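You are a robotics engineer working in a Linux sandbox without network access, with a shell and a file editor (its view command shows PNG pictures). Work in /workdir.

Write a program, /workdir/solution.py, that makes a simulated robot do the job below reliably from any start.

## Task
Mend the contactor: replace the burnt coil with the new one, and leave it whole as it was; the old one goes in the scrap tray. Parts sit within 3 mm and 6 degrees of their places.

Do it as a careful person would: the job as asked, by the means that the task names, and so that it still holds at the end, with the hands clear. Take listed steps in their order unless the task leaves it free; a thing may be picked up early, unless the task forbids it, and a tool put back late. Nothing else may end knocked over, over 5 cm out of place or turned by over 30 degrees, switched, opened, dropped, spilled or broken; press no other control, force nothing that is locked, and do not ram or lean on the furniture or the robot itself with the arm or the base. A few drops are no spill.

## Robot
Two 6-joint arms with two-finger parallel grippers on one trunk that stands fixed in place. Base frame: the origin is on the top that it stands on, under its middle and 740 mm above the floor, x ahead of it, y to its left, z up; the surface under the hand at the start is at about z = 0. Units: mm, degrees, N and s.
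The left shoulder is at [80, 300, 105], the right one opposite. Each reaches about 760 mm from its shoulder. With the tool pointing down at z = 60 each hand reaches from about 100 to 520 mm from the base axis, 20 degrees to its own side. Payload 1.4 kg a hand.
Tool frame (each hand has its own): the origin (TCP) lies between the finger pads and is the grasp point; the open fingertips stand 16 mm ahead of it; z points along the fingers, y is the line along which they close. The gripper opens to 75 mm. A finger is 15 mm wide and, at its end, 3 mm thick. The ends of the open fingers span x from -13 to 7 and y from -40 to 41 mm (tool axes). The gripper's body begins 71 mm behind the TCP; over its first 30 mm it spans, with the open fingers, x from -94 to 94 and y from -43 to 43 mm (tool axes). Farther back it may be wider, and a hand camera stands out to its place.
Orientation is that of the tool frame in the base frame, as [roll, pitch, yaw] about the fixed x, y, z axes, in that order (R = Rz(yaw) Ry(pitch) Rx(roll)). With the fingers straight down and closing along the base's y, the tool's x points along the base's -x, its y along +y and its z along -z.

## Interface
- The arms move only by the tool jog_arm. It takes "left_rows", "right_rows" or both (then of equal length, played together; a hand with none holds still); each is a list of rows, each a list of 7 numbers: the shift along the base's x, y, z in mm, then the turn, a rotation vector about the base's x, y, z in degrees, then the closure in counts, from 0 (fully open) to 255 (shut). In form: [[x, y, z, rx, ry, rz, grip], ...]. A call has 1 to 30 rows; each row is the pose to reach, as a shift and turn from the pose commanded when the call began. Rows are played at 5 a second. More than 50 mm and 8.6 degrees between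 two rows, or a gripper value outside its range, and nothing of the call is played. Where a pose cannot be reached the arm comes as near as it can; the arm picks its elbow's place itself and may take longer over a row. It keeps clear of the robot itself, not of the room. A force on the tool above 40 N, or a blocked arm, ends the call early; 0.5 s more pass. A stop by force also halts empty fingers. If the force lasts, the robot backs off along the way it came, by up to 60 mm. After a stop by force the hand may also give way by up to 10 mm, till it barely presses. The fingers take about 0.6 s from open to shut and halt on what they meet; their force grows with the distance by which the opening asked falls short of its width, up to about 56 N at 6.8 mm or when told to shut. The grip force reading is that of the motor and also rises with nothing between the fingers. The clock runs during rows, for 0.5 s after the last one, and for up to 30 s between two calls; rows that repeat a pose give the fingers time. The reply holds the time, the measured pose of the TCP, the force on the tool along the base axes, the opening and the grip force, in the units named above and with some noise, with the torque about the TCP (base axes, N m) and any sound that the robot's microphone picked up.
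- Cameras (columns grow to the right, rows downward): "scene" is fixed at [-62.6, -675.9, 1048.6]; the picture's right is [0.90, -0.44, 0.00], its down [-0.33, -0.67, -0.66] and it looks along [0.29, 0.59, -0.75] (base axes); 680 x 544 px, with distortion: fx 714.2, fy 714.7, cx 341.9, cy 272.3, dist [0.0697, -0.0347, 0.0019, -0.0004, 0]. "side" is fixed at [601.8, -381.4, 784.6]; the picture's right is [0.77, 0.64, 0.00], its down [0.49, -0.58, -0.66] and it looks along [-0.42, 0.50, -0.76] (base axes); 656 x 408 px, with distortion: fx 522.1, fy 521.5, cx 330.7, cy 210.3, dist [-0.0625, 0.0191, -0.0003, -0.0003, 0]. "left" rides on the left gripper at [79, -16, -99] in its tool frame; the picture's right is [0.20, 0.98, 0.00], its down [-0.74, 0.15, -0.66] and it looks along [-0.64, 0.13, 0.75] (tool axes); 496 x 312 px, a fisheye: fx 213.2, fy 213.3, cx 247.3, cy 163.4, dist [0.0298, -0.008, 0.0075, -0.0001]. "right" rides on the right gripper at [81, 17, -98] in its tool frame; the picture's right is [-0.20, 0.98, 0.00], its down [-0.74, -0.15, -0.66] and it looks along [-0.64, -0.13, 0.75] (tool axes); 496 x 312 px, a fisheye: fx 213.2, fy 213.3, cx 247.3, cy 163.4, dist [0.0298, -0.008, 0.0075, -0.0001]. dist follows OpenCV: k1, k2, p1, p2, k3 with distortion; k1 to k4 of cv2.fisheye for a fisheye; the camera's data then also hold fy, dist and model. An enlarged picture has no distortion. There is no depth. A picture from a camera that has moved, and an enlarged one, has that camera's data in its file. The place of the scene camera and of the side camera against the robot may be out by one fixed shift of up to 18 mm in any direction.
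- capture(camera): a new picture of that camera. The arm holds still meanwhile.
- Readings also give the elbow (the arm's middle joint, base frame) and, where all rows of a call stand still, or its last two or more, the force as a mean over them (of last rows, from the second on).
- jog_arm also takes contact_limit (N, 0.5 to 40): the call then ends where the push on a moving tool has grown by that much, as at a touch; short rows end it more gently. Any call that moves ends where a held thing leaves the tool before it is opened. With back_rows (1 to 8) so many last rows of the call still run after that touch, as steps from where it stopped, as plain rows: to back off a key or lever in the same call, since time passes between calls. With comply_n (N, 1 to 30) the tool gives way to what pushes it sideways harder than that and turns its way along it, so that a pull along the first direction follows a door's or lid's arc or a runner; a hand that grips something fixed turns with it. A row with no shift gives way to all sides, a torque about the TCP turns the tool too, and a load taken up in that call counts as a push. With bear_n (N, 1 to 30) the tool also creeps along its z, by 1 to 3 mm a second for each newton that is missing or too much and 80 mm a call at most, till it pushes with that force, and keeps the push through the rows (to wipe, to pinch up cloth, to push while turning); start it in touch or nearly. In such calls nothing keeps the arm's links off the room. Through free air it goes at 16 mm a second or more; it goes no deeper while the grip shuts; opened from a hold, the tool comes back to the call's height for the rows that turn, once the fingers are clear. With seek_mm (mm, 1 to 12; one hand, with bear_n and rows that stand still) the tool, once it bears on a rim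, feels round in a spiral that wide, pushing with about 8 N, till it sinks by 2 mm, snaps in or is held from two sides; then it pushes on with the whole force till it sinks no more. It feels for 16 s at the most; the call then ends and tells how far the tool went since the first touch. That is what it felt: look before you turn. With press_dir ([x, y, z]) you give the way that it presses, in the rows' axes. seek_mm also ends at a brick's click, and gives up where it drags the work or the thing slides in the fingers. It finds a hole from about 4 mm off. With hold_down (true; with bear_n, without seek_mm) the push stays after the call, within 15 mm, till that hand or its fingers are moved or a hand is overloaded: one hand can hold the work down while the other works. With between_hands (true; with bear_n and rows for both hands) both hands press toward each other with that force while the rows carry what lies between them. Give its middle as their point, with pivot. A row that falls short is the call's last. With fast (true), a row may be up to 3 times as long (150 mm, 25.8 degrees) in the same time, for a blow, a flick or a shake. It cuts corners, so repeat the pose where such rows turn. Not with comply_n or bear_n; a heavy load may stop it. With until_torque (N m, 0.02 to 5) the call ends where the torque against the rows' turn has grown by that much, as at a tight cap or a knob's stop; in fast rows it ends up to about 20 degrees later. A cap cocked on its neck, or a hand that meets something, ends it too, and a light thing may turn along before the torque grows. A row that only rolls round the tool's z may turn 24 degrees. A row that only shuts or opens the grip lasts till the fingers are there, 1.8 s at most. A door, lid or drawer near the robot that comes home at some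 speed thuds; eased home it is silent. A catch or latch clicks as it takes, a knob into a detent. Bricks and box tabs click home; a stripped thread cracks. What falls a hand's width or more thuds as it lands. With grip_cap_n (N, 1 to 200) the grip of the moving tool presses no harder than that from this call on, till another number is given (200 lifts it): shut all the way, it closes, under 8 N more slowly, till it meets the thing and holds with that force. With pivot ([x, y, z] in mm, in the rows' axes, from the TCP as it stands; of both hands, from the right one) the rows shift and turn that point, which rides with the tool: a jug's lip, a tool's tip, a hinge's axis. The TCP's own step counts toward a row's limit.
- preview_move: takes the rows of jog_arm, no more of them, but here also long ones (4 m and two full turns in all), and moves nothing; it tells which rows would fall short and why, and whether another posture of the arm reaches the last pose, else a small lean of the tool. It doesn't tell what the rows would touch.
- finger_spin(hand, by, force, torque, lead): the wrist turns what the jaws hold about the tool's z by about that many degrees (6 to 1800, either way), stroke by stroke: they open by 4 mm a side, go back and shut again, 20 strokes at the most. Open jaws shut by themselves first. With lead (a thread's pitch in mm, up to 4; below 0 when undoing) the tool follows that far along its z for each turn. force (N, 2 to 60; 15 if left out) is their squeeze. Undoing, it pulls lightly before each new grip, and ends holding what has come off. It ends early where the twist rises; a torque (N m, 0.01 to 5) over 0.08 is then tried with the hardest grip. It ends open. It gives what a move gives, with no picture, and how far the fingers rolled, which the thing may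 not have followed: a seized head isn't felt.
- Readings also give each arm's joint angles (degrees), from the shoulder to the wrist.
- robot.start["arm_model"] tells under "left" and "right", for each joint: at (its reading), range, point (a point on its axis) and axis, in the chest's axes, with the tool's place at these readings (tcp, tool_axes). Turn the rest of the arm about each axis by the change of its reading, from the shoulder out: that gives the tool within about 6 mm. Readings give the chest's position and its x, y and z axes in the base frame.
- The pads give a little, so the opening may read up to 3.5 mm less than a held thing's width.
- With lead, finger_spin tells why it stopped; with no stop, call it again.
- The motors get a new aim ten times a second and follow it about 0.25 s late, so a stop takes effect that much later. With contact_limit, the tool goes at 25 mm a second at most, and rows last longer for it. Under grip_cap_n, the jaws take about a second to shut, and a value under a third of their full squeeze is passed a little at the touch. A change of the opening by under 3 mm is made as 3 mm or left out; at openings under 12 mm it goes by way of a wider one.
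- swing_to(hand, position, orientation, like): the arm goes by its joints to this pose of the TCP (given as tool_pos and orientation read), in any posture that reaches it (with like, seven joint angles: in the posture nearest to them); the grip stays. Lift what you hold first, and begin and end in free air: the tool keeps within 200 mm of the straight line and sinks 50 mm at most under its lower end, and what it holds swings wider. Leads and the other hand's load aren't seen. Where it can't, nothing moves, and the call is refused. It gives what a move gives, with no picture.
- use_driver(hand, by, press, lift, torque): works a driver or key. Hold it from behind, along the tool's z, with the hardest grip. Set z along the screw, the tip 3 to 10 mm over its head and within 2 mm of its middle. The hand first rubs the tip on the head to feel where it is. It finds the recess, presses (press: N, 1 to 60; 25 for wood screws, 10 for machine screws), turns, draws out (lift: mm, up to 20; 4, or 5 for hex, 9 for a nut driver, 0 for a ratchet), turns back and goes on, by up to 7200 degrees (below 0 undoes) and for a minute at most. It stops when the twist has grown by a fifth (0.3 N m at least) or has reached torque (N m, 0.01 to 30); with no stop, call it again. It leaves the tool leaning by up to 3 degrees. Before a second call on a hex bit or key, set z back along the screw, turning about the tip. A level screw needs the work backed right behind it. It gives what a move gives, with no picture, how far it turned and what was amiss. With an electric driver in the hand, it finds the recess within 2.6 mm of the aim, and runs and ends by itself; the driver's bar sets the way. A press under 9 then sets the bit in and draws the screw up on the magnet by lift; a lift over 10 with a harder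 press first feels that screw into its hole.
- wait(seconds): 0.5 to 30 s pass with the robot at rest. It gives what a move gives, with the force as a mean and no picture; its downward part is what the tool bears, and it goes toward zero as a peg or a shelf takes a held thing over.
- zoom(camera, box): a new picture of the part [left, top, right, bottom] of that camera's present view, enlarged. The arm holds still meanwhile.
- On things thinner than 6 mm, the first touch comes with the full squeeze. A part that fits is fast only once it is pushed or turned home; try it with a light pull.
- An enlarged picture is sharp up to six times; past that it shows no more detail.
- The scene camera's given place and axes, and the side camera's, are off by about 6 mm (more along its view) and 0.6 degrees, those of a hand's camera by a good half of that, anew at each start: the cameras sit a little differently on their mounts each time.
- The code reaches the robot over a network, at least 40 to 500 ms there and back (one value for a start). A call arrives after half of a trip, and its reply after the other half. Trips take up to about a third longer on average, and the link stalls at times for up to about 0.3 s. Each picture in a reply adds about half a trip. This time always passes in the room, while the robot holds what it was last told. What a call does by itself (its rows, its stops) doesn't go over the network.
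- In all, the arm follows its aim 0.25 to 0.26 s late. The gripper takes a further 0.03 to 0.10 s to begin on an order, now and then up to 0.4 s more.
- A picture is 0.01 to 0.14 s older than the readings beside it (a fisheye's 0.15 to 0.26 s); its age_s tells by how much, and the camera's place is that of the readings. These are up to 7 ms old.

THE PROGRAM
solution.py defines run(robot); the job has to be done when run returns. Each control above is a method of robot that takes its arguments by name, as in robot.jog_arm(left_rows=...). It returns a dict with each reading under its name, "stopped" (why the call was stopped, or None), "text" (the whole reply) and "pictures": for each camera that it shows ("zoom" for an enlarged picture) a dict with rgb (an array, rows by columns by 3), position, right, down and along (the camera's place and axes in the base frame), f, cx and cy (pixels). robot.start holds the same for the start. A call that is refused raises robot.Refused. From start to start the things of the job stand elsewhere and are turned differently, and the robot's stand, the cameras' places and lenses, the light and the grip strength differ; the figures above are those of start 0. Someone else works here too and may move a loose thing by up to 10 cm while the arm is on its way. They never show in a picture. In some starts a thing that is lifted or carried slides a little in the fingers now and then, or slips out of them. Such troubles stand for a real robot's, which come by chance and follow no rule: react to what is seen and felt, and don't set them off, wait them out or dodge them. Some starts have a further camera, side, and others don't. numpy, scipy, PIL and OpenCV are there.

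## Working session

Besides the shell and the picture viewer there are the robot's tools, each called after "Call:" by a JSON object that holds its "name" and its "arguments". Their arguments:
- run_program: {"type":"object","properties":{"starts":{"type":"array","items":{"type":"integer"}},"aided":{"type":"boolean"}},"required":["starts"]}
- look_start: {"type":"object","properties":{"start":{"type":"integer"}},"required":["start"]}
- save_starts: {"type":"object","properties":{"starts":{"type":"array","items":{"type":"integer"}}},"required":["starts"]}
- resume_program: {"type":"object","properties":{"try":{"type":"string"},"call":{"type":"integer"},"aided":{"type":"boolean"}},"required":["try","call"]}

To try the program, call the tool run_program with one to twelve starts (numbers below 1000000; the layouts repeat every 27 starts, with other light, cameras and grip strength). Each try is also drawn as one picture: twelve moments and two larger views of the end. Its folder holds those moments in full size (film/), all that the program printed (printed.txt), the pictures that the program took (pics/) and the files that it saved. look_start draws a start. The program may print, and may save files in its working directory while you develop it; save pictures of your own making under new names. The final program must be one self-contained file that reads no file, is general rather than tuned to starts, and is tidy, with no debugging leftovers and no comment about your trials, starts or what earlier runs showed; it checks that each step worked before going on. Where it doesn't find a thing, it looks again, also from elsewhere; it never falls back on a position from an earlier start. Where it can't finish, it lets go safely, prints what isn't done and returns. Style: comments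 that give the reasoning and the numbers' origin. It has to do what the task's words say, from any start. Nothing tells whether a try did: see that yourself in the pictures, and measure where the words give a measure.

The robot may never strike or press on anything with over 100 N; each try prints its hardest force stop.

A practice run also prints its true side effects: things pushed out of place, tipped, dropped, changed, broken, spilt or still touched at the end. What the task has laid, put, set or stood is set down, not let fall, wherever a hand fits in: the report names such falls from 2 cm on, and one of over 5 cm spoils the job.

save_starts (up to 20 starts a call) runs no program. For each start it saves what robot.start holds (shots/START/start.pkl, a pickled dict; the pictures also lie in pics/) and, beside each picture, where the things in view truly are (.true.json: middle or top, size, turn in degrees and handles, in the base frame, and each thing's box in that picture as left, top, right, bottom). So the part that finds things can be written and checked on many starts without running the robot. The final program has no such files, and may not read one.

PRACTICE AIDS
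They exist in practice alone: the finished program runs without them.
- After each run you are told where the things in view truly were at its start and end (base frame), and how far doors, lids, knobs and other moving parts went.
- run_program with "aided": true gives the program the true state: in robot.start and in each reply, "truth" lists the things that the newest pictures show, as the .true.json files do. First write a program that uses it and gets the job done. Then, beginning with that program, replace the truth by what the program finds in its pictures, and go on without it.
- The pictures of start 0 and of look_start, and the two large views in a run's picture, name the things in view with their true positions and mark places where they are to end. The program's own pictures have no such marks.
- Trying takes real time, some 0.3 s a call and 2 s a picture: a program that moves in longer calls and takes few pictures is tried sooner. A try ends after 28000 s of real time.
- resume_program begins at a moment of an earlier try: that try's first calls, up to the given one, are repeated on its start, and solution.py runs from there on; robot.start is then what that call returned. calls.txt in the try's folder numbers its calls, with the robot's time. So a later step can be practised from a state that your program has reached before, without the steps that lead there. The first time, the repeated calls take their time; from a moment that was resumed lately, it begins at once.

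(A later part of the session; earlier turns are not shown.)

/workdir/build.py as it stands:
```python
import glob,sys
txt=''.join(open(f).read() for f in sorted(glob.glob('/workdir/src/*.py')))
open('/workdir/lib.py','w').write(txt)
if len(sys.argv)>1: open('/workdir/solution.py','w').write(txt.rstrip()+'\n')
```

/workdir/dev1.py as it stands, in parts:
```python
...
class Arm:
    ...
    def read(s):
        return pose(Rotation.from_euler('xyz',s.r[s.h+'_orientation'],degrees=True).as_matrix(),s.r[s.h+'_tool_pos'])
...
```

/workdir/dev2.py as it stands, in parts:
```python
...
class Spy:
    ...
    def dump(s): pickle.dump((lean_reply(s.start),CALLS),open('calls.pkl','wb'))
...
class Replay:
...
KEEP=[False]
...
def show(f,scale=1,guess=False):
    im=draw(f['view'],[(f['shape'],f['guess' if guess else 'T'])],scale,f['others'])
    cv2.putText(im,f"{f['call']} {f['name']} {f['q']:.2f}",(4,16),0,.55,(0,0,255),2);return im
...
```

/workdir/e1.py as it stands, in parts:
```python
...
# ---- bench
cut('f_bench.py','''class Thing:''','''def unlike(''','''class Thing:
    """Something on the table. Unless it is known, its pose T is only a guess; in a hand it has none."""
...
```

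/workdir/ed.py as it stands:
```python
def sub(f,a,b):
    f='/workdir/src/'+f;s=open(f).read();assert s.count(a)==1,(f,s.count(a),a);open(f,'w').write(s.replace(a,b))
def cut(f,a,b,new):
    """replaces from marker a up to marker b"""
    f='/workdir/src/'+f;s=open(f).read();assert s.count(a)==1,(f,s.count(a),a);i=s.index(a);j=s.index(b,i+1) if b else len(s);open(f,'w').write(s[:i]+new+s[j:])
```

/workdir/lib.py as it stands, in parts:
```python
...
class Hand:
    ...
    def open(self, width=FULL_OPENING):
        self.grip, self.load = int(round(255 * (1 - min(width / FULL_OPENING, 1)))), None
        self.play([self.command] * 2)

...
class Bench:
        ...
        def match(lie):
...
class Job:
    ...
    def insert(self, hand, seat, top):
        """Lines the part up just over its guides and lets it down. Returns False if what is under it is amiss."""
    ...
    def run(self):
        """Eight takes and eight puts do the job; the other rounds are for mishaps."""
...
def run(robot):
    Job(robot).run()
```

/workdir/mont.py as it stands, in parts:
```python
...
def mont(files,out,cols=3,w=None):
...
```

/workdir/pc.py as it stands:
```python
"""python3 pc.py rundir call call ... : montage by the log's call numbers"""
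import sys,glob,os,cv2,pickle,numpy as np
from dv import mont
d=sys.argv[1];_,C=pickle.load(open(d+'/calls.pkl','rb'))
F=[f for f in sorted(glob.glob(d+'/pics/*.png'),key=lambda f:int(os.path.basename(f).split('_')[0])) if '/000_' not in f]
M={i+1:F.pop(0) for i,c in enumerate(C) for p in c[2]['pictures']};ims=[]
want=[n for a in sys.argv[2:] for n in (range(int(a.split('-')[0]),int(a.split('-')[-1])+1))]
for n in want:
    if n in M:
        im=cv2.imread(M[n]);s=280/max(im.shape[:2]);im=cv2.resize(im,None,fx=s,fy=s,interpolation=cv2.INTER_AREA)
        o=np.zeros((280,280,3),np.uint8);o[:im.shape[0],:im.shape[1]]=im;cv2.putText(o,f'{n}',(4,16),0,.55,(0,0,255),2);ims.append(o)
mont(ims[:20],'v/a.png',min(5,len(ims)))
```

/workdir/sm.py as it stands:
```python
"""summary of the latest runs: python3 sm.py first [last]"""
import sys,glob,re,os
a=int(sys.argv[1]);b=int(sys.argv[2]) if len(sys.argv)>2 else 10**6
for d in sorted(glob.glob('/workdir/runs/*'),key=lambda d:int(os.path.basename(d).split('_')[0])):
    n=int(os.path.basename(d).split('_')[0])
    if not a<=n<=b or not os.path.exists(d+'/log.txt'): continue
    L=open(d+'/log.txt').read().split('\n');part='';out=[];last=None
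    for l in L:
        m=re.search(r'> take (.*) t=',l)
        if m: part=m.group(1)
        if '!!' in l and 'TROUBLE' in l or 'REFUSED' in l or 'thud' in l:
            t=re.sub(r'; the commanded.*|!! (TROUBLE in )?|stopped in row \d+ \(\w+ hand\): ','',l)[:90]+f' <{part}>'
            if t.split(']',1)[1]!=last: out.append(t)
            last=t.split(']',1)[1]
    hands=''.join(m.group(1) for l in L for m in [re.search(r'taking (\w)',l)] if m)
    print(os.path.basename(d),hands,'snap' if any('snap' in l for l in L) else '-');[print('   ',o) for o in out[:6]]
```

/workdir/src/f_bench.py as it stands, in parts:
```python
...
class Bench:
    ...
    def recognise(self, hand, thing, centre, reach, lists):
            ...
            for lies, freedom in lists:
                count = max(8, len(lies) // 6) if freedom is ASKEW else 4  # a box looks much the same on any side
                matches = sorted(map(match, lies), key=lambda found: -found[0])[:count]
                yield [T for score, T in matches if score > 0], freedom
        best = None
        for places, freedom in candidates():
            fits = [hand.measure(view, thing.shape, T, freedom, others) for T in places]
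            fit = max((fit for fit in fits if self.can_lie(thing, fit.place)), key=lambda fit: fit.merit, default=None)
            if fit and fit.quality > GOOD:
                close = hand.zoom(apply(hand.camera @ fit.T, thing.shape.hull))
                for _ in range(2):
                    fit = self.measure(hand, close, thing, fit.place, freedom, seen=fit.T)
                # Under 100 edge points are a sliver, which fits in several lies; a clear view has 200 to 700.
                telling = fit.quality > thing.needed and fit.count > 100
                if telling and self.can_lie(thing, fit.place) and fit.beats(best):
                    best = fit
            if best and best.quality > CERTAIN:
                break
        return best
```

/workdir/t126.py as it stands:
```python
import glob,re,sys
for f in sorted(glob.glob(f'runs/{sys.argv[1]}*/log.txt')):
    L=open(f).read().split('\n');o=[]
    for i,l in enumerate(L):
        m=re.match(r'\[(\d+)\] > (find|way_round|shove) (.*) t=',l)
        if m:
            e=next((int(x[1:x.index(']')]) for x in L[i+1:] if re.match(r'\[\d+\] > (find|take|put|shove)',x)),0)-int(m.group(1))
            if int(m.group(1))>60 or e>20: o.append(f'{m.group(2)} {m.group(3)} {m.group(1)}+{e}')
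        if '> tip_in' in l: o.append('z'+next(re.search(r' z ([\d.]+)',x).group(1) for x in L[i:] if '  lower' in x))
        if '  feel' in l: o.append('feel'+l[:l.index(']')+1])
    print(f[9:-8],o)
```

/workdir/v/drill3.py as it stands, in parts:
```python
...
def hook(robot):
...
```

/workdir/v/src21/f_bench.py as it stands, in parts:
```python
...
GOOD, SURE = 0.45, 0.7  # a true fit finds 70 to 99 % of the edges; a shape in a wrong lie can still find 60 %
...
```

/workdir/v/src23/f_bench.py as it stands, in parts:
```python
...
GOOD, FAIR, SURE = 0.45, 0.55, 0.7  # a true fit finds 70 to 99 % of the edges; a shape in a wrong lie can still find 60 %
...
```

```bash
cd /workdir; python3 build.py x && cp solution.py v/final68.py; python3 t126.py 068 | cut -c1-330; python3 sm.py 068 | grep -A6 2010 | cut -c1-150
```

```text
start2001 ['find spring 306+32', 'z50.5']
start2002 ['find spring 246+3', 'z50.3']
start2004 ['find new coil 198+3', 'z50.6']
start2007 ['find spring 280+5', 'find spring 291+8', 'way_round spring seat 299+0', 'find scrap tray 299+2', 'find carrier 301+3', 'find cover 304+29', 'find spring 390+2', 'z51.2']
start2008 ['find spring 126+3', 'find spring 244+2', 'z50.1', 'z49.8', 'z51.0']
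start2010 ['find burnt coil 170+251', 'find burnt coil 421+252', 'find burnt coil 673+254', 'find burnt coil 927+-927']
start2011 ['find spring 138+2', 'z51.8']
start2012 ['find burnt coil 158+2', 'z51.2', 'find carrier 285+2', 'find carrier 331+2', 'find carrier 364+3', 'find carrier 396+3', 'find carrier 419+2']
start2014 ['find spring 237+2', 'z50.6']
start2015 ['find spring 124+169', 'find spring 359+5', 'way_round spring seat 364+0', 'find scrap tray 364+4', 'find carrier 368+5', 'find cover 373+27', 'find spring 400+5', 'find spring 413+15', 'way_round spring seat 428+0', 'find scrap tray 428+2', 'find carrier 430+4', 'find cover 434+17', 'shove spring 451+10', 'find sprin
start2018 ['find new coil 199+2', 'z50.4']
start2023 ['find carrier 107+7', 'z49.8', 'find carrier 265+2', 'find carrier 275+2', 'find carrier 311+2', 'find carrier 346+2']
068_start2010 rrlr -
    [166] jog_arm None ['heard: thud'] <burnt coil tray>
    [167] put: drill <burnt coil tray>
068_start2008 llllrrlllll snap
    [123] put: drill <spring table>
068_start2001 lrrlrllrrrlrl snap
    [303] put: drill <spring seat>
```

View /workdir/runs/068_start2010/film.png

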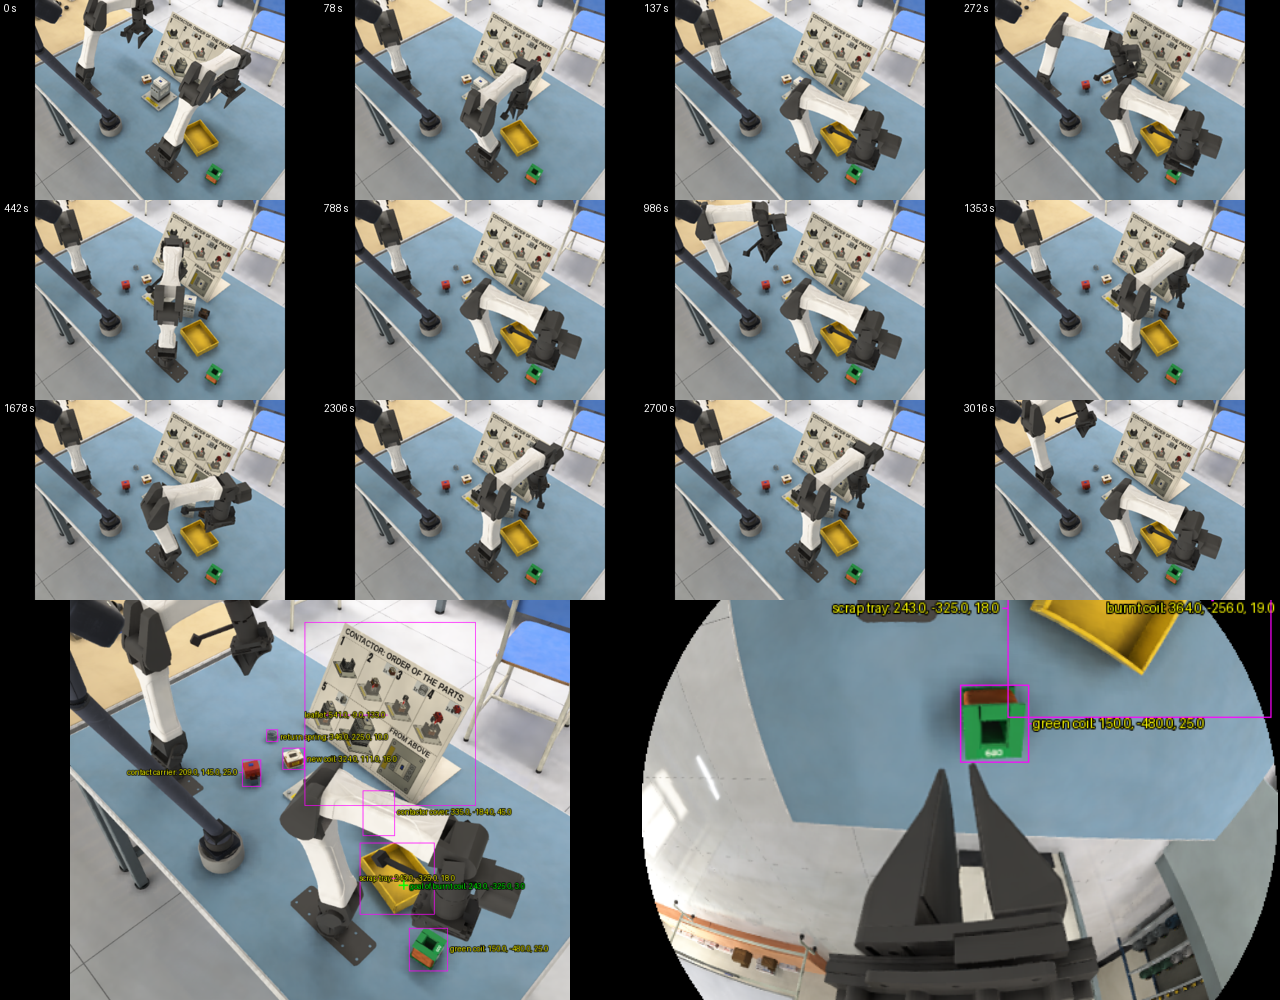

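```bash
cd /workdir && awk -F'[][]' '$2>=170 && $2<=421' runs/068_start2010/log.txt | grep -E 'fit OLD' | awk '{split($4,a,"=");if(a[2]>=0.5)print $1,$4,$5,$6}' | head -30 | tr '\n' ';'; cat > t129.py <<'E'
from dev2 import *
sys.path.insert(0,'v');import drill;drill.SEED=7;drill.WHICH=['cover','cover','spring','spring','new coil','new coil','burnt coil']
d='runs/068_start2010';rb=Replay(d,182);drill.hook(rb);job=Job(rb);KEEP[0]=True
try: job.run()
except End: pass
F=[f for f in FITS if f['name']=='OLD_COIL' and f['call']>=170]
best={f['call']:f for f in sorted(F,key=lambda f:f['q'])};print(sorted(best))
pickle.dump([best[k] for k in sorted(best)],open('v/of.pkl','wb'))
mont([cv2.resize(show(best[k],2),(420,420)) for k in sorted(best)][:6],'v/a.png',3)
E
python3 t129.py
```

```text
[171] q=0.81 n=585 f=346;[171] q=0.81 n=585 f=346;[171] q=0.72 n=726 f=346;[171] q=0.81 n=585 f=346;[171] q=0.81 n=585 f=346;[171] q=0.73 n=726 f=346;[171] q=0.72 n=726 f=346;[171] q=0.57 n=529 f=346;[171] q=0.57 n=515 f=346;[171] q=0.62 n=619 f=346;[171] q=0.73 n=726 f=346;[171] q=0.60 n=613 f=346;[171] q=0.61 n=609 f=346;[172] q=0.62 n=573 f=775;[172] q=0.62 n=573 f=775;[176] q=0.76 n=539 f=405;[176] q=0.69 n=719 f=405;[176] q=0.70 n=719 f=405;[176] q=0.76 n=539 f=405;[176] q=0.75 n=539 f=405;[177] q=0.60 n=536 f=1097;[177] q=0.60 n=536 f=1097;[221] q=0.69 n=538 f=607;[221] q=0.67 n=722 f=607;[221] q=0.66 n=722 f=607;[221] q=0.69 n=538 f=607;[221] q=0.67 n=722 f=607;[221] q=0.57 n=543 f=607;[222] q=0.60 n=719 f=1038;[222] q=0.60 n=719 f=1038;DRILL drop burnt coil [ 360. -242.  118.]
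[171, 172, 175, 176, 177]
```

View /workdir/v/a.png

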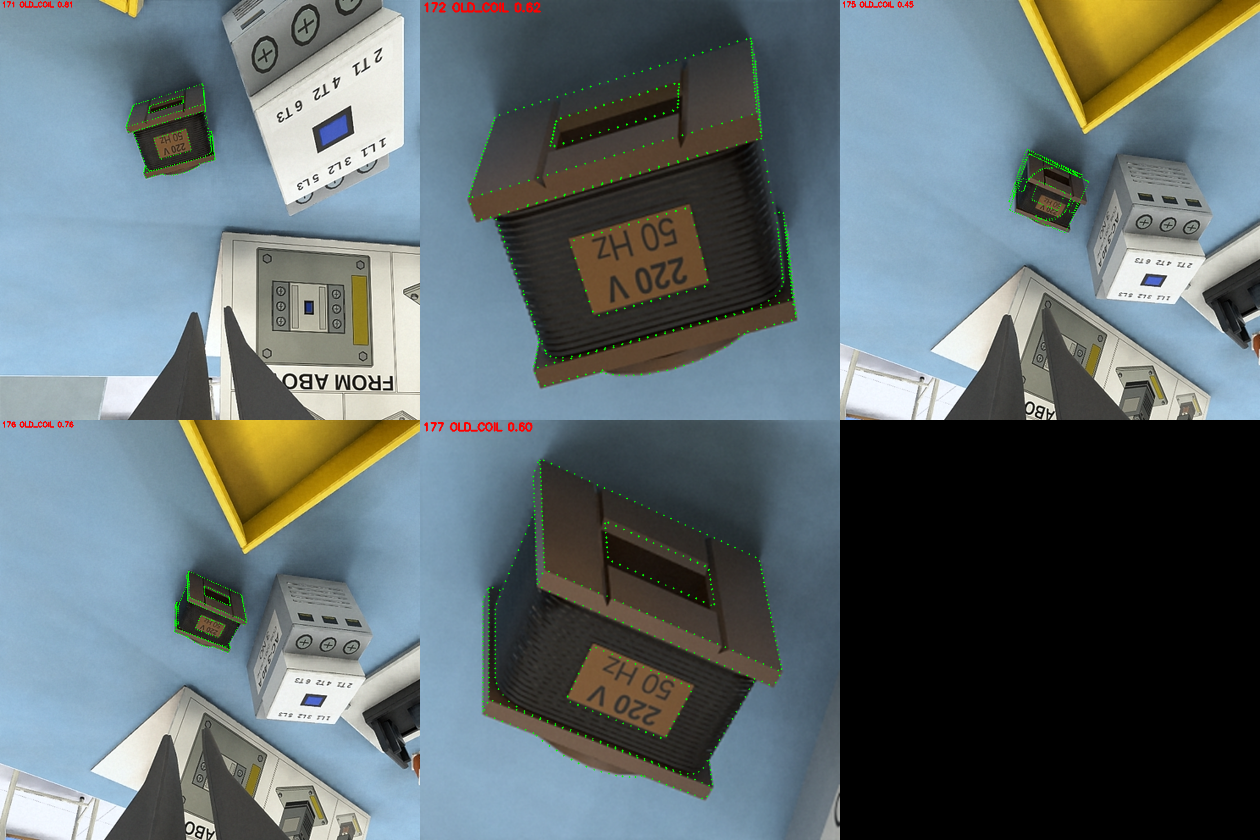

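```bash
cd /workdir && cat > t130.py <<'E'
import glob,re,collections
R=[]
for f in sorted(glob.glob('runs/0[3-9]*/log.txt')):
    L=open(f).read().split('\n');idx=[i for i,l in enumerate(L) if re.match(r'\[\d+\] >',l)]
    for a,b in zip(idx,idx[1:]):
        if '> pick_out' in L[a]:
            F=[re.match(r'\[(\d+)\]\s+fit (\w+) q=([\d.]+) n=(\d+) f=(\d+)',l) for l in L[a:b]];F=[(int(m[1]),m[2],float(m[3]),int(m[4]),m[5]) for m in F if m and m[2]!='BASE']
            wide=[];close=[]
            for m in F+[F[0]] if F else []:
                if m[4]==F[0][4]:
                    if close:
                        w=max(wide,key=lambda m:m[2]*m[3]/(m[3]+100));c=max(close[len(close)//2:],key=lambda m:m[2]);R.append((c[1],w[2],c[2],c[3],f[5:-8],c[0]));wide=[];close=[]
                    wide.append(m)
                else: close.append(m)
print(len(R))
S=[r for r in R if .55<r[2]<=.7-.05*(r[0]=='CARRIER') and r[1]>.72 and r[3]>100]
G=collections.defaultdict(list)
for r in S: G[r[0],r[4]].append(f'{r[5]}:{r[1]}/{r[2]}')
for k in sorted(G): print(*k,len(G[k]),*G[k][:4])
E
python3 t130.py
```

```text
1257
CARRIER 042_start172 2 421:0.77/0.64 422:0.81/0.62
CARRIER 044_start206 1 342:0.73/0.56
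CARRIER 064_start2002 1 283:0.75/0.63
COVER 037_start123 2 627:0.76/0.67 648:0.74/0.6
NEW_COIL 068_start2004 1 200:0.74/0.67
OLD_COIL 036_start116 1 163:0.76/0.59
OLD_COIL 043_start175 2 239:0.75/0.66 273:0.78/0.7
OLD_COIL 043_start179 10 438:0.77/0.59 439:0.84/0.62 440:0.83/0.62 447:0.77/0.61
OLD_COIL 068_start2010 12 172:0.81/0.62 177:0.76/0.6 225:0.76/0.61 349:0.74/0.6
SPRING 032_start61 1 348:0.85/0.65
SPRING 044_start197 4 256:0.82/0.64 354:0.79/0.68 356:0.74/0.62 455:0.74/0.57
SPRING 062_start1015 1 178:0.79/0.62
SPRING 062_start1026 2 335:0.78/0.7 343:0.76/0.68
SPRING 063_start1012 1 338:0.76/0.66
SPRING 063_start1023 1 270:0.79/0.63
SPRING 068_start2007 1 293:0.75/0.7
SPRING 068_start2015 1 364:0.91/0.68
```

```bash
cd /workdir && python3 - <<'E'
from ed import *
sub('f_bench.py','''            if fit and fit.quality > GOOD:
''','''            if fit and fit.quality > GOOD:
                # Enlarged, dark edges fade, so a very good wide fit need only be borne out.
                # That does not hold for the spring, whose wires fit well from afar in any lie.
                needed = FAIR if fit.quality > thing.needed + 0.05 and thing is not self.spring else thing.needed
''')
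sub('f_bench.py','telling = fit.quality > thing.needed and','telling = fit.quality > needed and')
E
awk 'length>120' src/*.py; awk -F'[][]' '$2>=124 && $2<=293' runs/068_start2015/log.txt | grep -E 'fit SPRING' | awk '{split($4,a,"=");if(a[2]>m[$1]){m[$1]=a[2];n[$1]=$5}}END{for(k in m)if(m[k]>0.55)print k,m[k],n[k]}' | sort | tr '\n' ';'; python3 pc.py runs/068_start2015 124-132 286-293
```

```text
[126] 0.79 n=363;[127] 0.77 n=162;[130] 0.59 n=608;[131] 0.72 n=186;[132] 0.72 n=352;[133] 0.65 n=490;[170] 0.69 n=512;[171] 0.66 n=529;[174] 0.64 n=637;[175] 0.57 n=666;[184] 0.63 n=31;[245] 0.57 n=117;[246] 0.57 n=152;[285] 0.60 n=461;[286] 0.65 n=520;[290] 0.79 n=596;[291] 0.80 n=574;[292] 0.80 n=441;[293] 0.77 n=573;
```

View /workdir/v/a.png

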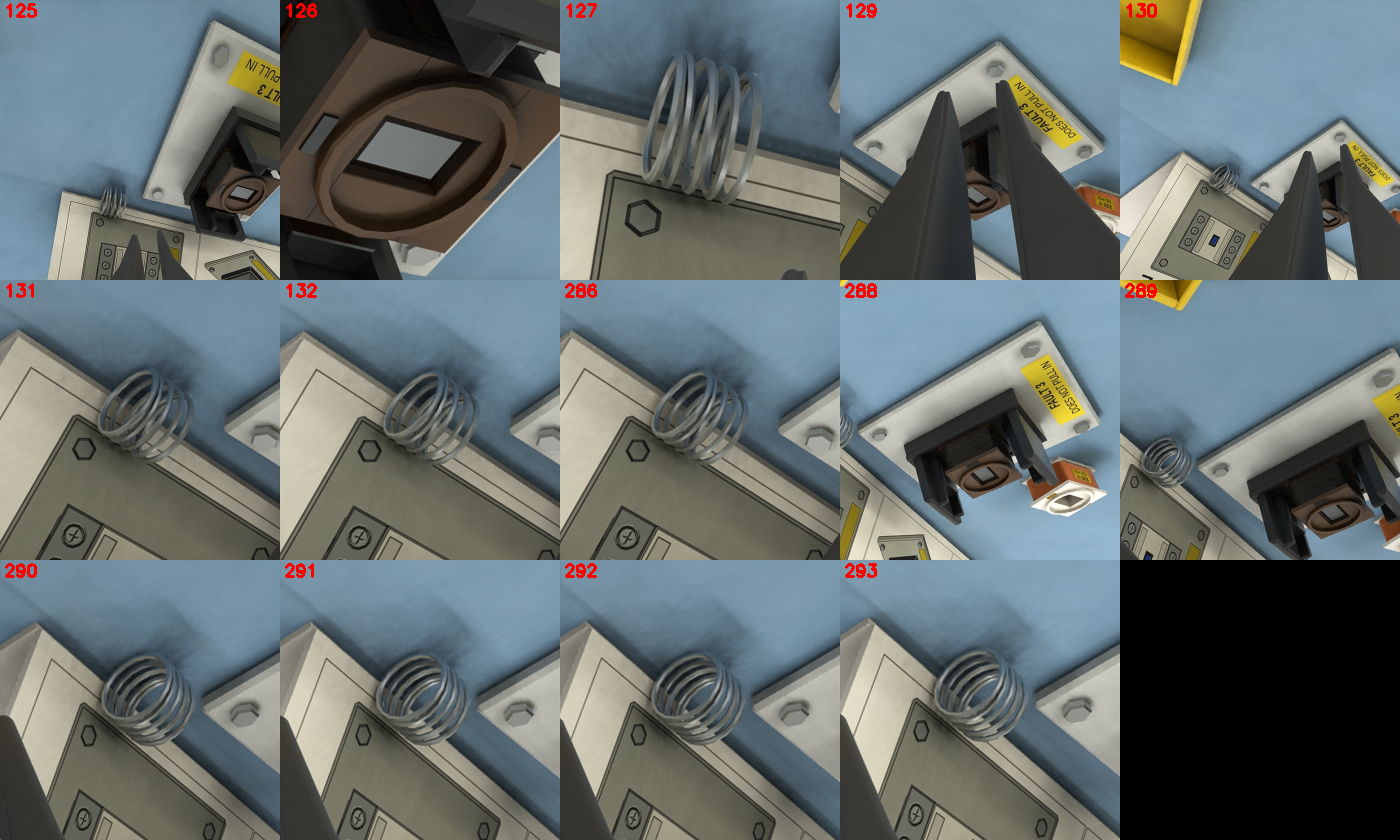

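```bash
cd /workdir && awk 'length>120' src/*.py; python3 build.py x && cp solution.py v/final69.py && wc solution.py && diff v/final68.py v/final69.py; python3 -m pyflakes solution.py 2>&1 | head; cat v/drill.py
```

```text
  2309  15877 123532 solution.py
1337a1338,1340
>                 # Enlarged, dark edges fade, so a very good wide fit need only be borne out.
>                 # That does not hold for the spring, whose wires fit well from afar in any lie.
>                 needed = FAIR if fit.quality > thing.needed + 0.05 and thing is not self.spring else thing.needed
1342c1345
<                 telling = fit.quality > thing.needed and fit.count > 100
---
>                 telling = fit.quality > needed and fit.count > 100
python3.13: No module named pyflakes
import sys;sys.path.insert(0,'/workdir')
from dev2 import *
import zlib
def hook(robot):
    rng=np.random.default_rng(zlib.crc32(robot.start['text'].encode())+SEED)
    name=rng.choice(WHICH);nth=[int(rng.integers(2)) if name in('cover','carrier','spring') else 0];frac=rng.uniform(0.15,0.7)
    carry=Job.carry
    def c(self,hand,q):
        if hand.load.name==name:
            nth[0]-=1
            if nth[0]==-1:
                path=self.planner.route(hand,q);hand.follow(path[:int(frac*len(path))+1],14)
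                log('!! DRILL drop',name,untwist(hand.tool@hand.hold).round());print('DRILL drop',name,(hand.tool@hand.hold)[:3,3].round())
                hand.grip=int(255*(1-min((hand.width+12)/75,1)));hand.play([hand.command]*3);hand.grip=255;hand.play([hand.command]*8)
                raise Trouble('drill')
        return carry(self,hand,q)
    Job.carry=c;return carry
def run(robot):
    spy=Spy(robot);LIMIT[:]=[1100,2600];carry=hook(robot)
    try: Job(spy).run()
    except End: print('CUT by the dev watchdog')
    finally: Job.carry=carry;spy.dump();log('real',time.time()-spy.t0,'cpu',time.process_time())
SEED=1;WHICH=['carrier']*3+['cover']*2+['spring','new coil']
```

Call:
{"name": "run_program", "arguments": {"starts": [3000,3001,3002,3003,3004,3005,3006,3007,3008,3009,3010,3011]}}

```text
start 3000: the program ran to its end; ended at 697 s after 384 calls; force stops 0; side effects: none; picture: runs/069_start3000/film.png
truly, at the start (base frame, mm): new coil middle [272.0, 251.0, 16.0], turned 92.0 degrees; contactor cover middle [300.0, -20.0, 69.0], turned -90.0 degrees; scrap tray top [250.0, -314.0, 3.0], turned -107.0 degrees; scrap tray middle [250.0, -314.0, 18.0], turned -107.0 degrees; leaflet middle [551.0, 82.0, 133.0], turned -88.0 degrees; green coil middle [150.0, -480.0, 25.0], turned 9.0 degrees
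truly, at the end (base frame, mm): new coil middle [301.0, -19.0, 36.0], turned 90.0 degrees; return spring middle [301.0, -19.0, 58.0], turned -88.0 degrees; contactor cover middle [300.0, -20.0, 69.0], turned -90.0 degrees; burnt coil middle [244.0, -314.0, 20.0], turned 179.0 degrees; scrap tray top [250.0, -314.0, 3.0], turned -107.0 degrees; green coil middle [150.0, -480.0, 25.0], turned 9.0 degrees; scrap tray middle [250.0, -314.0, 18.0], turned -107.0 degrees
The contactor is mended, and the burnt coil is in the scrap tray.

start 3001: the program ran to its end; ended at 596 s after 340 calls; force stops 0; side effects: none; picture: runs/069_start3001/film.png
truly, at the start (base frame, mm): new coil middle [250.0, 79.0, 16.0], turned -160.0 degrees; contactor cover middle [300.0, -70.0, 69.0], turned -90.0 degrees; scrap tray top [468.0, -320.0, 3.0], turned -100.0 degrees; scrap tray middle [468.0, -320.0, 18.0], turned -100.0 degrees; leaflet middle [504.0, 12.0, 133.0], turned -99.0 degrees; green coil middle [150.0, -530.0, 25.0], turned 9.0 degrees
truly, at the end (base frame, mm): new coil middle [300.0, -71.0, 36.0], turned 90.0 degrees; contactor cover middle [300.0, -70.0, 69.0], turned -90.0 degrees; burnt coil middle [468.0, -321.0, 20.0], turned -92.0 degrees; scrap tray top [468.0, -320.0, 3.0], turned -100.0 degrees; green coil middle [150.0, -530.0, 25.0], turned 9.0 degrees; scrap tray middle [468.0, -320.0, 18.0], turned -100.0 degrees
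The contactor is mended, and the burnt coil is in the scrap tray.

start 3002: the program ran to its end; ended at 588 s after 355 calls; force stops 0; side effects: none; picture: runs/069_start3002/film.png
truly, at the start (base frame, mm): new coil middle [454.0, -113.0, 16.0], turned 166.0 degrees; contactor cover middle [350.0, 30.0, 69.0], turned -90.0 degrees; scrap tray top [273.0, -230.0, 3.0], turned -124.0 degrees; scrap tray middle [273.0, -230.0, 18.0], turned -124.0 degrees; green coil middle [200.0, -430.0, 25.0], turned 9.0 degrees; leaflet middle [620.0, 111.0, 133.0], turned -92.0 degrees
truly, at the end (base frame, mm): new coil middle [351.0, 29.0, 36.0], turned 90.0 degrees; return spring middle [351.0, 30.0, 58.0], turned -93.0 degrees; contactor cover middle [350.0, 30.0, 69.0], turned -90.0 degrees; burnt coil middle [273.0, -228.0, 20.0], turned -152.0 degrees; scrap tray top [273.0, -230.0, 3.0], turned -124.0 degrees; green coil middle [200.0, -430.0, 25.0], turned 9.0 degrees; scrap tray middle [273.0, -230.0, 18.0], turned -124.0 degrees
The contactor is mended, and the burnt coil is in the scrap tray.

start 3003: the program ran to its end; ended at 1030 s after 511 calls; force stops 0; side effects: none; picture: runs/069_start3003/film.png
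truly, at the start (base frame, mm): new coil middle [397.0, 81.0, 16.0], turned 137.0 degrees; contactor cover middle [350.0, -20.0, 69.0], turned -90.0 degrees; scrap tray top [464.0, -309.0, 3.0], turned -48.0 degrees; scrap tray middle [464.0, -309.0, 18.0], turned -48.0 degrees; green coil middle [200.0, -480.0, 25.0], turned 9.0 degrees; leaflet middle [622.0, 51.0, 133.0], turned -89.0 degrees
truly, at the end (base frame, mm): new coil middle [351.0, -21.0, 36.0], turned 90.0 degrees; return spring middle [351.0, -20.0, 58.0], turned -94.0 degrees; contact carrier middle [349.0, -19.0, 79.0], turned -90.0 degrees; contactor cover middle [350.0, -20.0, 69.0], turned -90.0 degrees; burnt coil middle [466.0, -309.0, 20.0], turned -87.0 degrees; scrap tray top [464.0, -309.0, 3.0], turned -48.0 degrees; green coil middle [200.0, -480.0, 25.0], turned 9.0 degrees; scrap tray middle [464.0, -309.0, 18.0], turned -48.0 degrees
The contactor is mended, and the burnt coil is in the scrap tray.

start 3004: the program ran to its end; ended at 625 s after 338 calls; force stops 0; side effects: none; picture: runs/069_start3004/film.png
truly, at the start (base frame, mm): new coil middle [330.0, 143.0, 16.0], turned -21.0 degrees; contactor cover middle [350.0, 30.0, 69.0], turned -90.0 degrees; scrap tray top [377.0, -206.0, 3.0], turned -105.0 degrees; scrap tray middle [377.0, -206.0, 18.0], turned -105.0 degrees; green coil middle [200.0, -430.0, 25.0], turned 9.0 degrees; leaflet middle [598.0, 86.0, 133.0], turned -94.0 degrees
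truly, at the end (base frame, mm): new coil middle [351.0, 29.0, 36.0], turned -90.0 degrees; return spring middle [351.0, 30.0, 58.0], turned -94.0 degrees; contactor cover middle [350.0, 30.0, 69.0], turned -90.0 degrees; burnt coil middle [377.0, -205.0, 20.0], turned -59.0 degrees; scrap tray top [377.0, -206.0, 3.0], turned -105.0 degrees; green coil middle [200.0, -430.0, 25.0], turned 9.0 degrees; scrap tray middle [377.0, -206.0, 18.0], turned -105.0 degrees
The contactor is mended, and the burnt coil is in the scrap tray.

start 3005: the program ran to its end; ended at 596 s after 349 calls; force stops 0; side effects: none; picture: runs/069_start3005/film.png
truly, at the start (base frame, mm): new coil middle [215.0, 145.0, 16.0], turned 87.0 degrees; contactor cover middle [250.0, 30.0, 69.0], turned -90.0 degrees; scrap tray top [346.0, -267.0, 3.0], turned -77.0 degrees; scrap tray middle [346.0, -267.0, 18.0], turned -77.0 degrees; leaflet middle [486.0, 91.0, 133.0], turned -86.0 degrees; green coil middle [100.0, -430.0, 25.0], turned 9.0 degrees
truly, at the end (base frame, mm): new coil middle [251.0, 29.0, 36.0], turned 90.0 degrees; return spring middle [251.0, 29.0, 58.0], turned -92.0 degrees; contactor cover middle [250.0, 30.0, 69.0], turned -90.0 degrees; burnt coil middle [344.0, -268.0, 20.0], turned -93.0 degrees; scrap tray top [346.0, -267.0, 3.0], turned -77.0 degrees; green coil middle [100.0, -430.0, 25.0], turned 9.0 degrees; scrap tray middle [346.0, -267.0, 18.0], turned -77.0 degrees
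The contactor is mended, and the burnt coil is in the scrap tray.

start 3006: the program ran to its end; ended at 629 s after 358 calls; force stops 0; side effects: none; picture: runs/069_start3006/film.png
truly, at the start (base frame, mm): new coil middle [206.0, 229.0, 16.0], turned 37.0 degrees; contactor cover middle [250.0, -20.0, 69.0], turned -90.0 degrees; scrap tray top [304.0, -253.0, 3.0], turned -83.0 degrees; scrap tray middle [304.0, -253.0, 18.0], turned -83.0 degrees; leaflet middle [516.0, 13.0, 133.0], turned -87.0 degrees; green coil middle [100.0, -480.0, 25.0], turned 9.0 degrees
truly, at the end (base frame, mm): new coil middle [251.0, -19.0, 36.0], turned 90.0 degrees; return spring middle [251.0, -19.0, 58.0], turned -84.0 degrees; contactor cover middle [250.0, -20.0, 69.0], turned -90.0 degrees; burnt coil middle [302.0, -253.0, 20.0], turned -92.0 degrees; scrap tray top [304.0, -253.0, 3.0], turned -83.0 degrees; green coil middle [100.0, -480.0, 25.0], turned 9.0 degrees; scrap tray middle [304.0, -253.0, 18.0], turned -83.0 degrees
The contactor is mended, and the burnt coil is in the scrap tray.

start 3007: the program ran to its end; ended at 606 s after 318 calls; force stops 0; side effects: none; picture: runs/069_start3007/film.png
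truly, at the start (base frame, mm): new coil middle [200.0, 164.0, 16.0], turned 39.0 degrees; contactor cover middle [350.0, 130.0, 69.0], turned -90.0 degrees; scrap tray top [312.0, -106.0, 3.0], turned -123.0 degrees; green coil middle [200.0, -330.0, 25.0], turned 9.0 degrees; scrap tray middle [312.0, -106.0, 18.0], turned -123.0 degrees; leaflet middle [598.0, 149.0, 133.0], turned -84.0 degrees
truly, at the end (base frame, mm): new coil middle [351.0, 129.0, 36.0], turned -90.0 degrees; return spring middle [351.0, 129.0, 58.0], turned -93.0 degrees; contactor cover middle [350.0, 130.0, 69.0], turned -90.0 degrees; burnt coil middle [311.0, -104.0, 20.0], turned -151.0 degrees; scrap tray top [312.0, -106.0, 3.0], turned -123.0 degrees; green coil middle [200.0, -330.0, 25.0], turned 9.0 degrees; scrap tray middle [312.0, -106.0, 18.0], turned -123.0 degrees
The contactor is mended, and the burnt coil is in the scrap tray.

start 3008: the program ran to its end; ended at 711 s after 351 calls; force stops 0; side effects: none; picture: runs/069_start3008/film.png
truly, at the start (base frame, mm): new coil middle [270.0, 220.0, 16.0], turned 146.0 degrees; contactor cover middle [300.0, -20.0, 69.0], turned -90.0 degrees; scrap tray top [358.0, -297.0, 3.0], turned -118.0 degrees; scrap tray middle [358.0, -297.0, 18.0], turned -118.0 degrees; leaflet middle [563.0, 49.0, 133.0], turned -95.0 degrees; green coil middle [150.0, -480.0, 25.0], turned 9.0 degrees
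truly, at the end (base frame, mm): new coil middle [301.0, -19.0, 36.0], turned 90.0 degrees; return spring middle [301.0, -20.0, 58.0], turned -88.0 degrees; contact carrier middle [299.0, -20.0, 79.0], turned -90.0 degrees; contactor cover middle [300.0, -20.0, 69.0], turned -90.0 degrees; burnt coil middle [357.0, -296.0, 20.0], turned -90.0 degrees; scrap tray top [358.0, -297.0, 3.0], turned -118.0 degrees; green coil middle [150.0, -480.0, 25.0], turned 9.0 degrees; scrap tray middle [358.0, -297.0, 18.0], turned -118.0 degrees
The contactor is mended, and the burnt coil is in the scrap tray.

start 3009: the program ran to its end; ended at 672 s after 397 calls; force stops 0; side effects: none; picture: runs/069_start3009/film.png
truly, at the start (base frame, mm): new coil middle [324.0, 111.0, 16.0], turned 159.0 degrees; contactor cover middle [300.0, -20.0, 69.0], turned -90.0 degrees; scrap tray top [243.0, -325.0, 3.0], turned -105.0 degrees; scrap tray middle [243.0, -325.0, 18.0], turned -105.0 degrees; leaflet middle [541.0, -9.0, 133.0], turned -92.0 degrees; green coil middle [150.0, -480.0, 25.0], turned 9.0 degrees
truly, at the end (base frame, mm): new coil middle [301.0, -19.0, 36.0], turned 90.0 degrees; contact carrier middle [301.0, -21.0, 79.0], turned -90.0 degrees; contactor cover middle [300.0, -20.0, 69.0], turned -90.0 degrees; burnt coil middle [242.0, -324.0, 20.0], turned 2.0 degrees; scrap tray top [243.0, -325.0, 3.0], turned -105.0 degrees; green coil middle [150.0, -480.0, 25.0], turned 9.0 degrees; scrap tray middle [243.0, -325.0, 18.0], turned -105.0 degrees
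The contactor is mended, and the burnt coil is in the scrap tray.

start 3010: the program ran to its end; ended at 681 s after 390 calls; force stops 0; side effects: none; picture: runs/069_start3010/film.png
truly, at the start (base frame, mm): new coil middle [437.0, 80.0, 16.0], turned 6.0 degrees; contactor cover middle [350.0, 80.0, 69.0], turned -90.0 degrees; scrap tray top [298.0, -142.0, 3.0], turned -67.0 degrees; scrap tray middle [298.0, -142.0, 18.0], turned -67.0 degrees; green coil middle [200.0, -380.0, 25.0], turned 9.0 degrees; leaflet middle [615.0, 168.0, 133.0], turned -91.0 degrees
truly, at the end (base frame, mm): new coil middle [351.0, 79.0, 36.0], turned -90.0 degrees; contactor cover middle [350.0, 80.0, 69.0], turned -90.0 degrees; burnt coil middle [297.0, -140.0, 20.0], turned -179.0 degrees; scrap tray top [298.0, -142.0, 3.0], turned -67.0 degrees; green coil middle [200.0, -380.0, 25.0], turned 9.0 degrees; scrap tray middle [298.0, -142.0, 18.0], turned -67.0 degrees
The contactor is mended, and the burnt coil is in the scrap tray.

start 3011: the program ran to its end; ended at 813 s after 472 calls; force stops 0; side effects: none; picture: runs/069_start3011/film.png
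truly, at the start (base frame, mm): new coil middle [324.0, 183.0, 16.0], turned -94.0 degrees; contactor cover middle [350.0, 30.0, 69.0], turned -90.0 degrees; scrap tray top [279.0, -242.0, 3.0], turned -80.0 degrees; scrap tray middle [279.0, -242.0, 18.0], turned -80.0 degrees; leaflet middle [584.0, 129.0, 133.0], turned -104.0 degrees; green coil middle [200.0, -430.0, 25.0], turned 9.0 degrees
truly, at the end (base frame, mm): new coil middle [351.0, 29.0, 36.0], turned 90.0 degrees; contactor cover middle [350.0, 30.0, 69.0], turned -90.0 degrees; burnt coil middle [279.0, -241.0, 20.0], turned -151.0 degrees; scrap tray top [279.0, -242.0, 3.0], turned -80.0 degrees; green coil middle [200.0, -430.0, 25.0], turned 9.0 degrees; scrap tray middle [279.0, -242.0, 18.0], turned -80.0 degrees
The contactor is mended, and the burnt coil is in the scrap tray.
```

```bash
cd /workdir && for d in runs/069_start30*; do echo "$d: $(cat $d/printed.txt | tr '\n' '|')"; done; ls runs/069_start3003 runs/069_start3003/film; ls runs/069_start3003/pics | tail -12; tail -5 runs/069_start3003/calls.txt | cut -c1-200
```

```text
runs/069_start3000: The contactor is mended, and the burnt coil is in the scrap tray.|
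runs/069_start3001: The contactor is mended, and the burnt coil is in the scrap tray.|
runs/069_start3002: The contactor is mended, and the burnt coil is in the scrap tray.|
runs/069_start3003: The contactor is mended, and the burnt coil is in the scrap tray.|
runs/069_start3004: The contactor is mended, and the burnt coil is in the scrap tray.|
runs/069_start3005: The contactor is mended, and the burnt coil is in the scrap tray.|
runs/069_start3006: The contactor is mended, and the burnt coil is in the scrap tray.|
runs/069_start3007: The contactor is mended, and the burnt coil is in the scrap tray.|
runs/069_start3008: The contactor is mended, and the burnt coil is in the scrap tray.|
runs/069_start3009: The contactor is mended, and the burnt coil is in the scrap tray.|
runs/069_start3010: The contactor is mended, and the burnt coil is in the scrap tray.|
runs/069_start3011: The contactor is mended, and the burnt coil is in the scrap tray.|
runs/069_start3003:
calls.txt
film
film.png
pics
printed.txt
solution.py

runs/069_start3003/film:
00_0s.png
01_43s.png
02_75s.png
03_135s.png
04_176s.png
05_249s.png
06_316s.png
07_440s.png
08_558s.png
09_782s.png
10_917s.png
11_1030s.png
537_zoom.json
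537_zoom.png
539_zoom.json
539_zoom.png
541_zoom.json
541_zoom.png
543_zoom.json
543_zoom.png
554_zoom.json
554_zoom.png
561_zoom.json
561_zoom.png
507 1016.0 s jog_arm
508 1017.4 s jog_arm
509 1021.5 s jog_arm
510 1021.8 s zoom
511 1029.9 s jog_arm
```

View /workdir/runs/069_start3003/film.png

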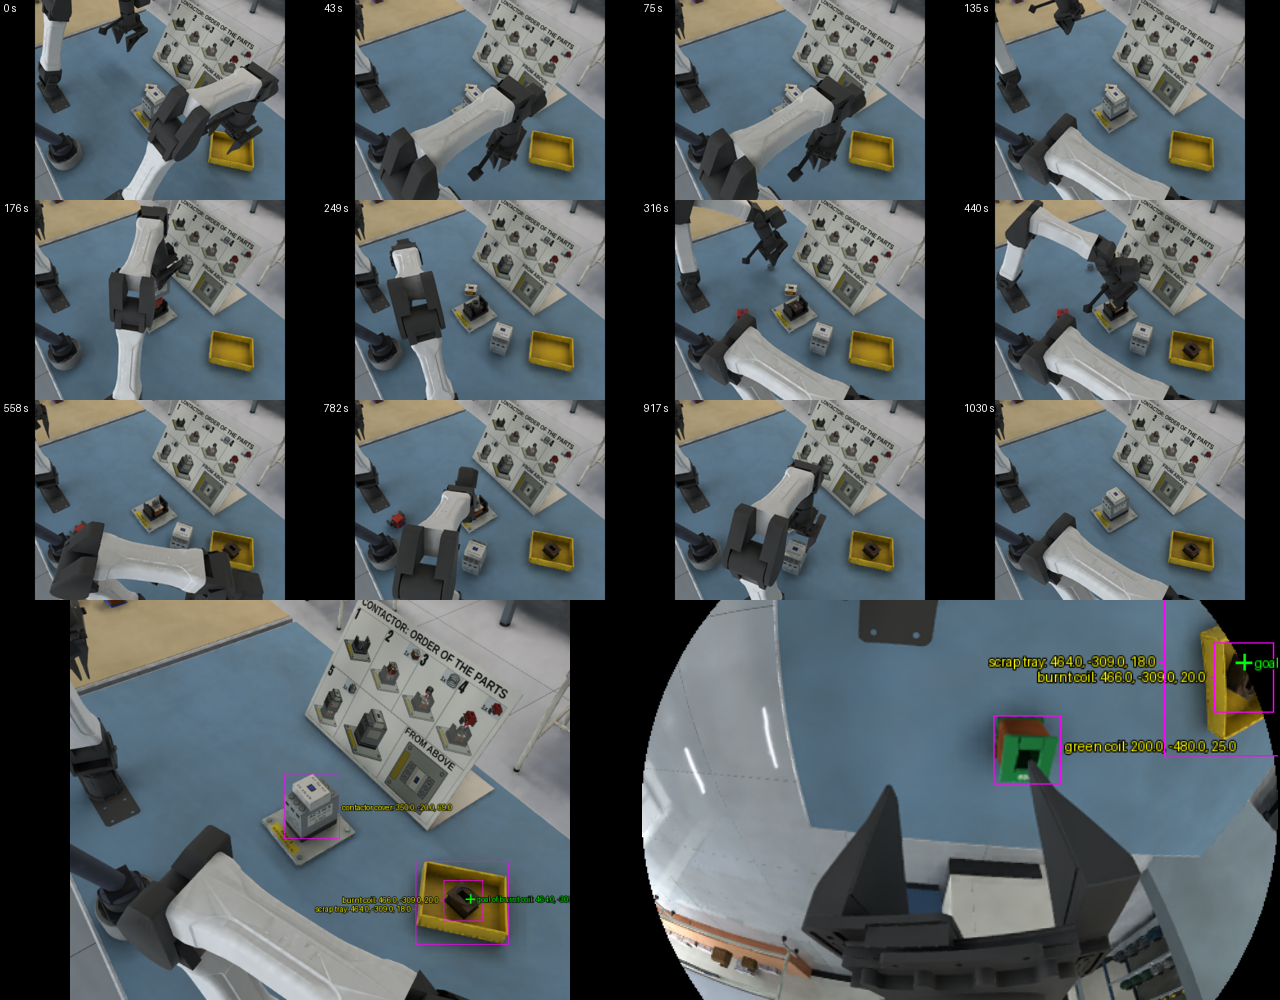

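```bash
cd /workdir && cat t97.py; python3 t97.py runs/069_start3003 450 800; ls -la v/a.png
```

```text
import sys,glob,os,cv2,numpy as np
from dv import mont
d=sys.argv[1];a,b=float(sys.argv[2]),float(sys.argv[3]);step=int(sys.argv[4]) if len(sys.argv)>4 else 1
T={int(l.split()[0]):float(l.split()[1]) for l in open(d+'/calls.txt') if l[0].isdigit()}
ims=[]
for f in sorted(glob.glob(d+'/pics/*.png'),key=lambda f:int(os.path.basename(f).split('_')[0])):
    n=int(os.path.basename(f).split('_')[0])
    if n in T and a<=T[n]<=b:
        im=cv2.imread(f);s=260/max(im.shape[:2]);im=cv2.resize(im,None,fx=s,fy=s,interpolation=cv2.INTER_AREA)
        o=np.zeros((260,260,3),np.uint8);o[:im.shape[0],:im.shape[1]]=im;cv2.putText(o,f'{n} {T[n]:.0f}s',(4,16),0,.55,(0,0,255),2);ims.append(o)
print(len(ims));mont(ims[::step][:30],'v/a.png',6)
49
-rw-r--r-- 1 agent agent 2580913 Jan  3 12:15 v/a.png
```

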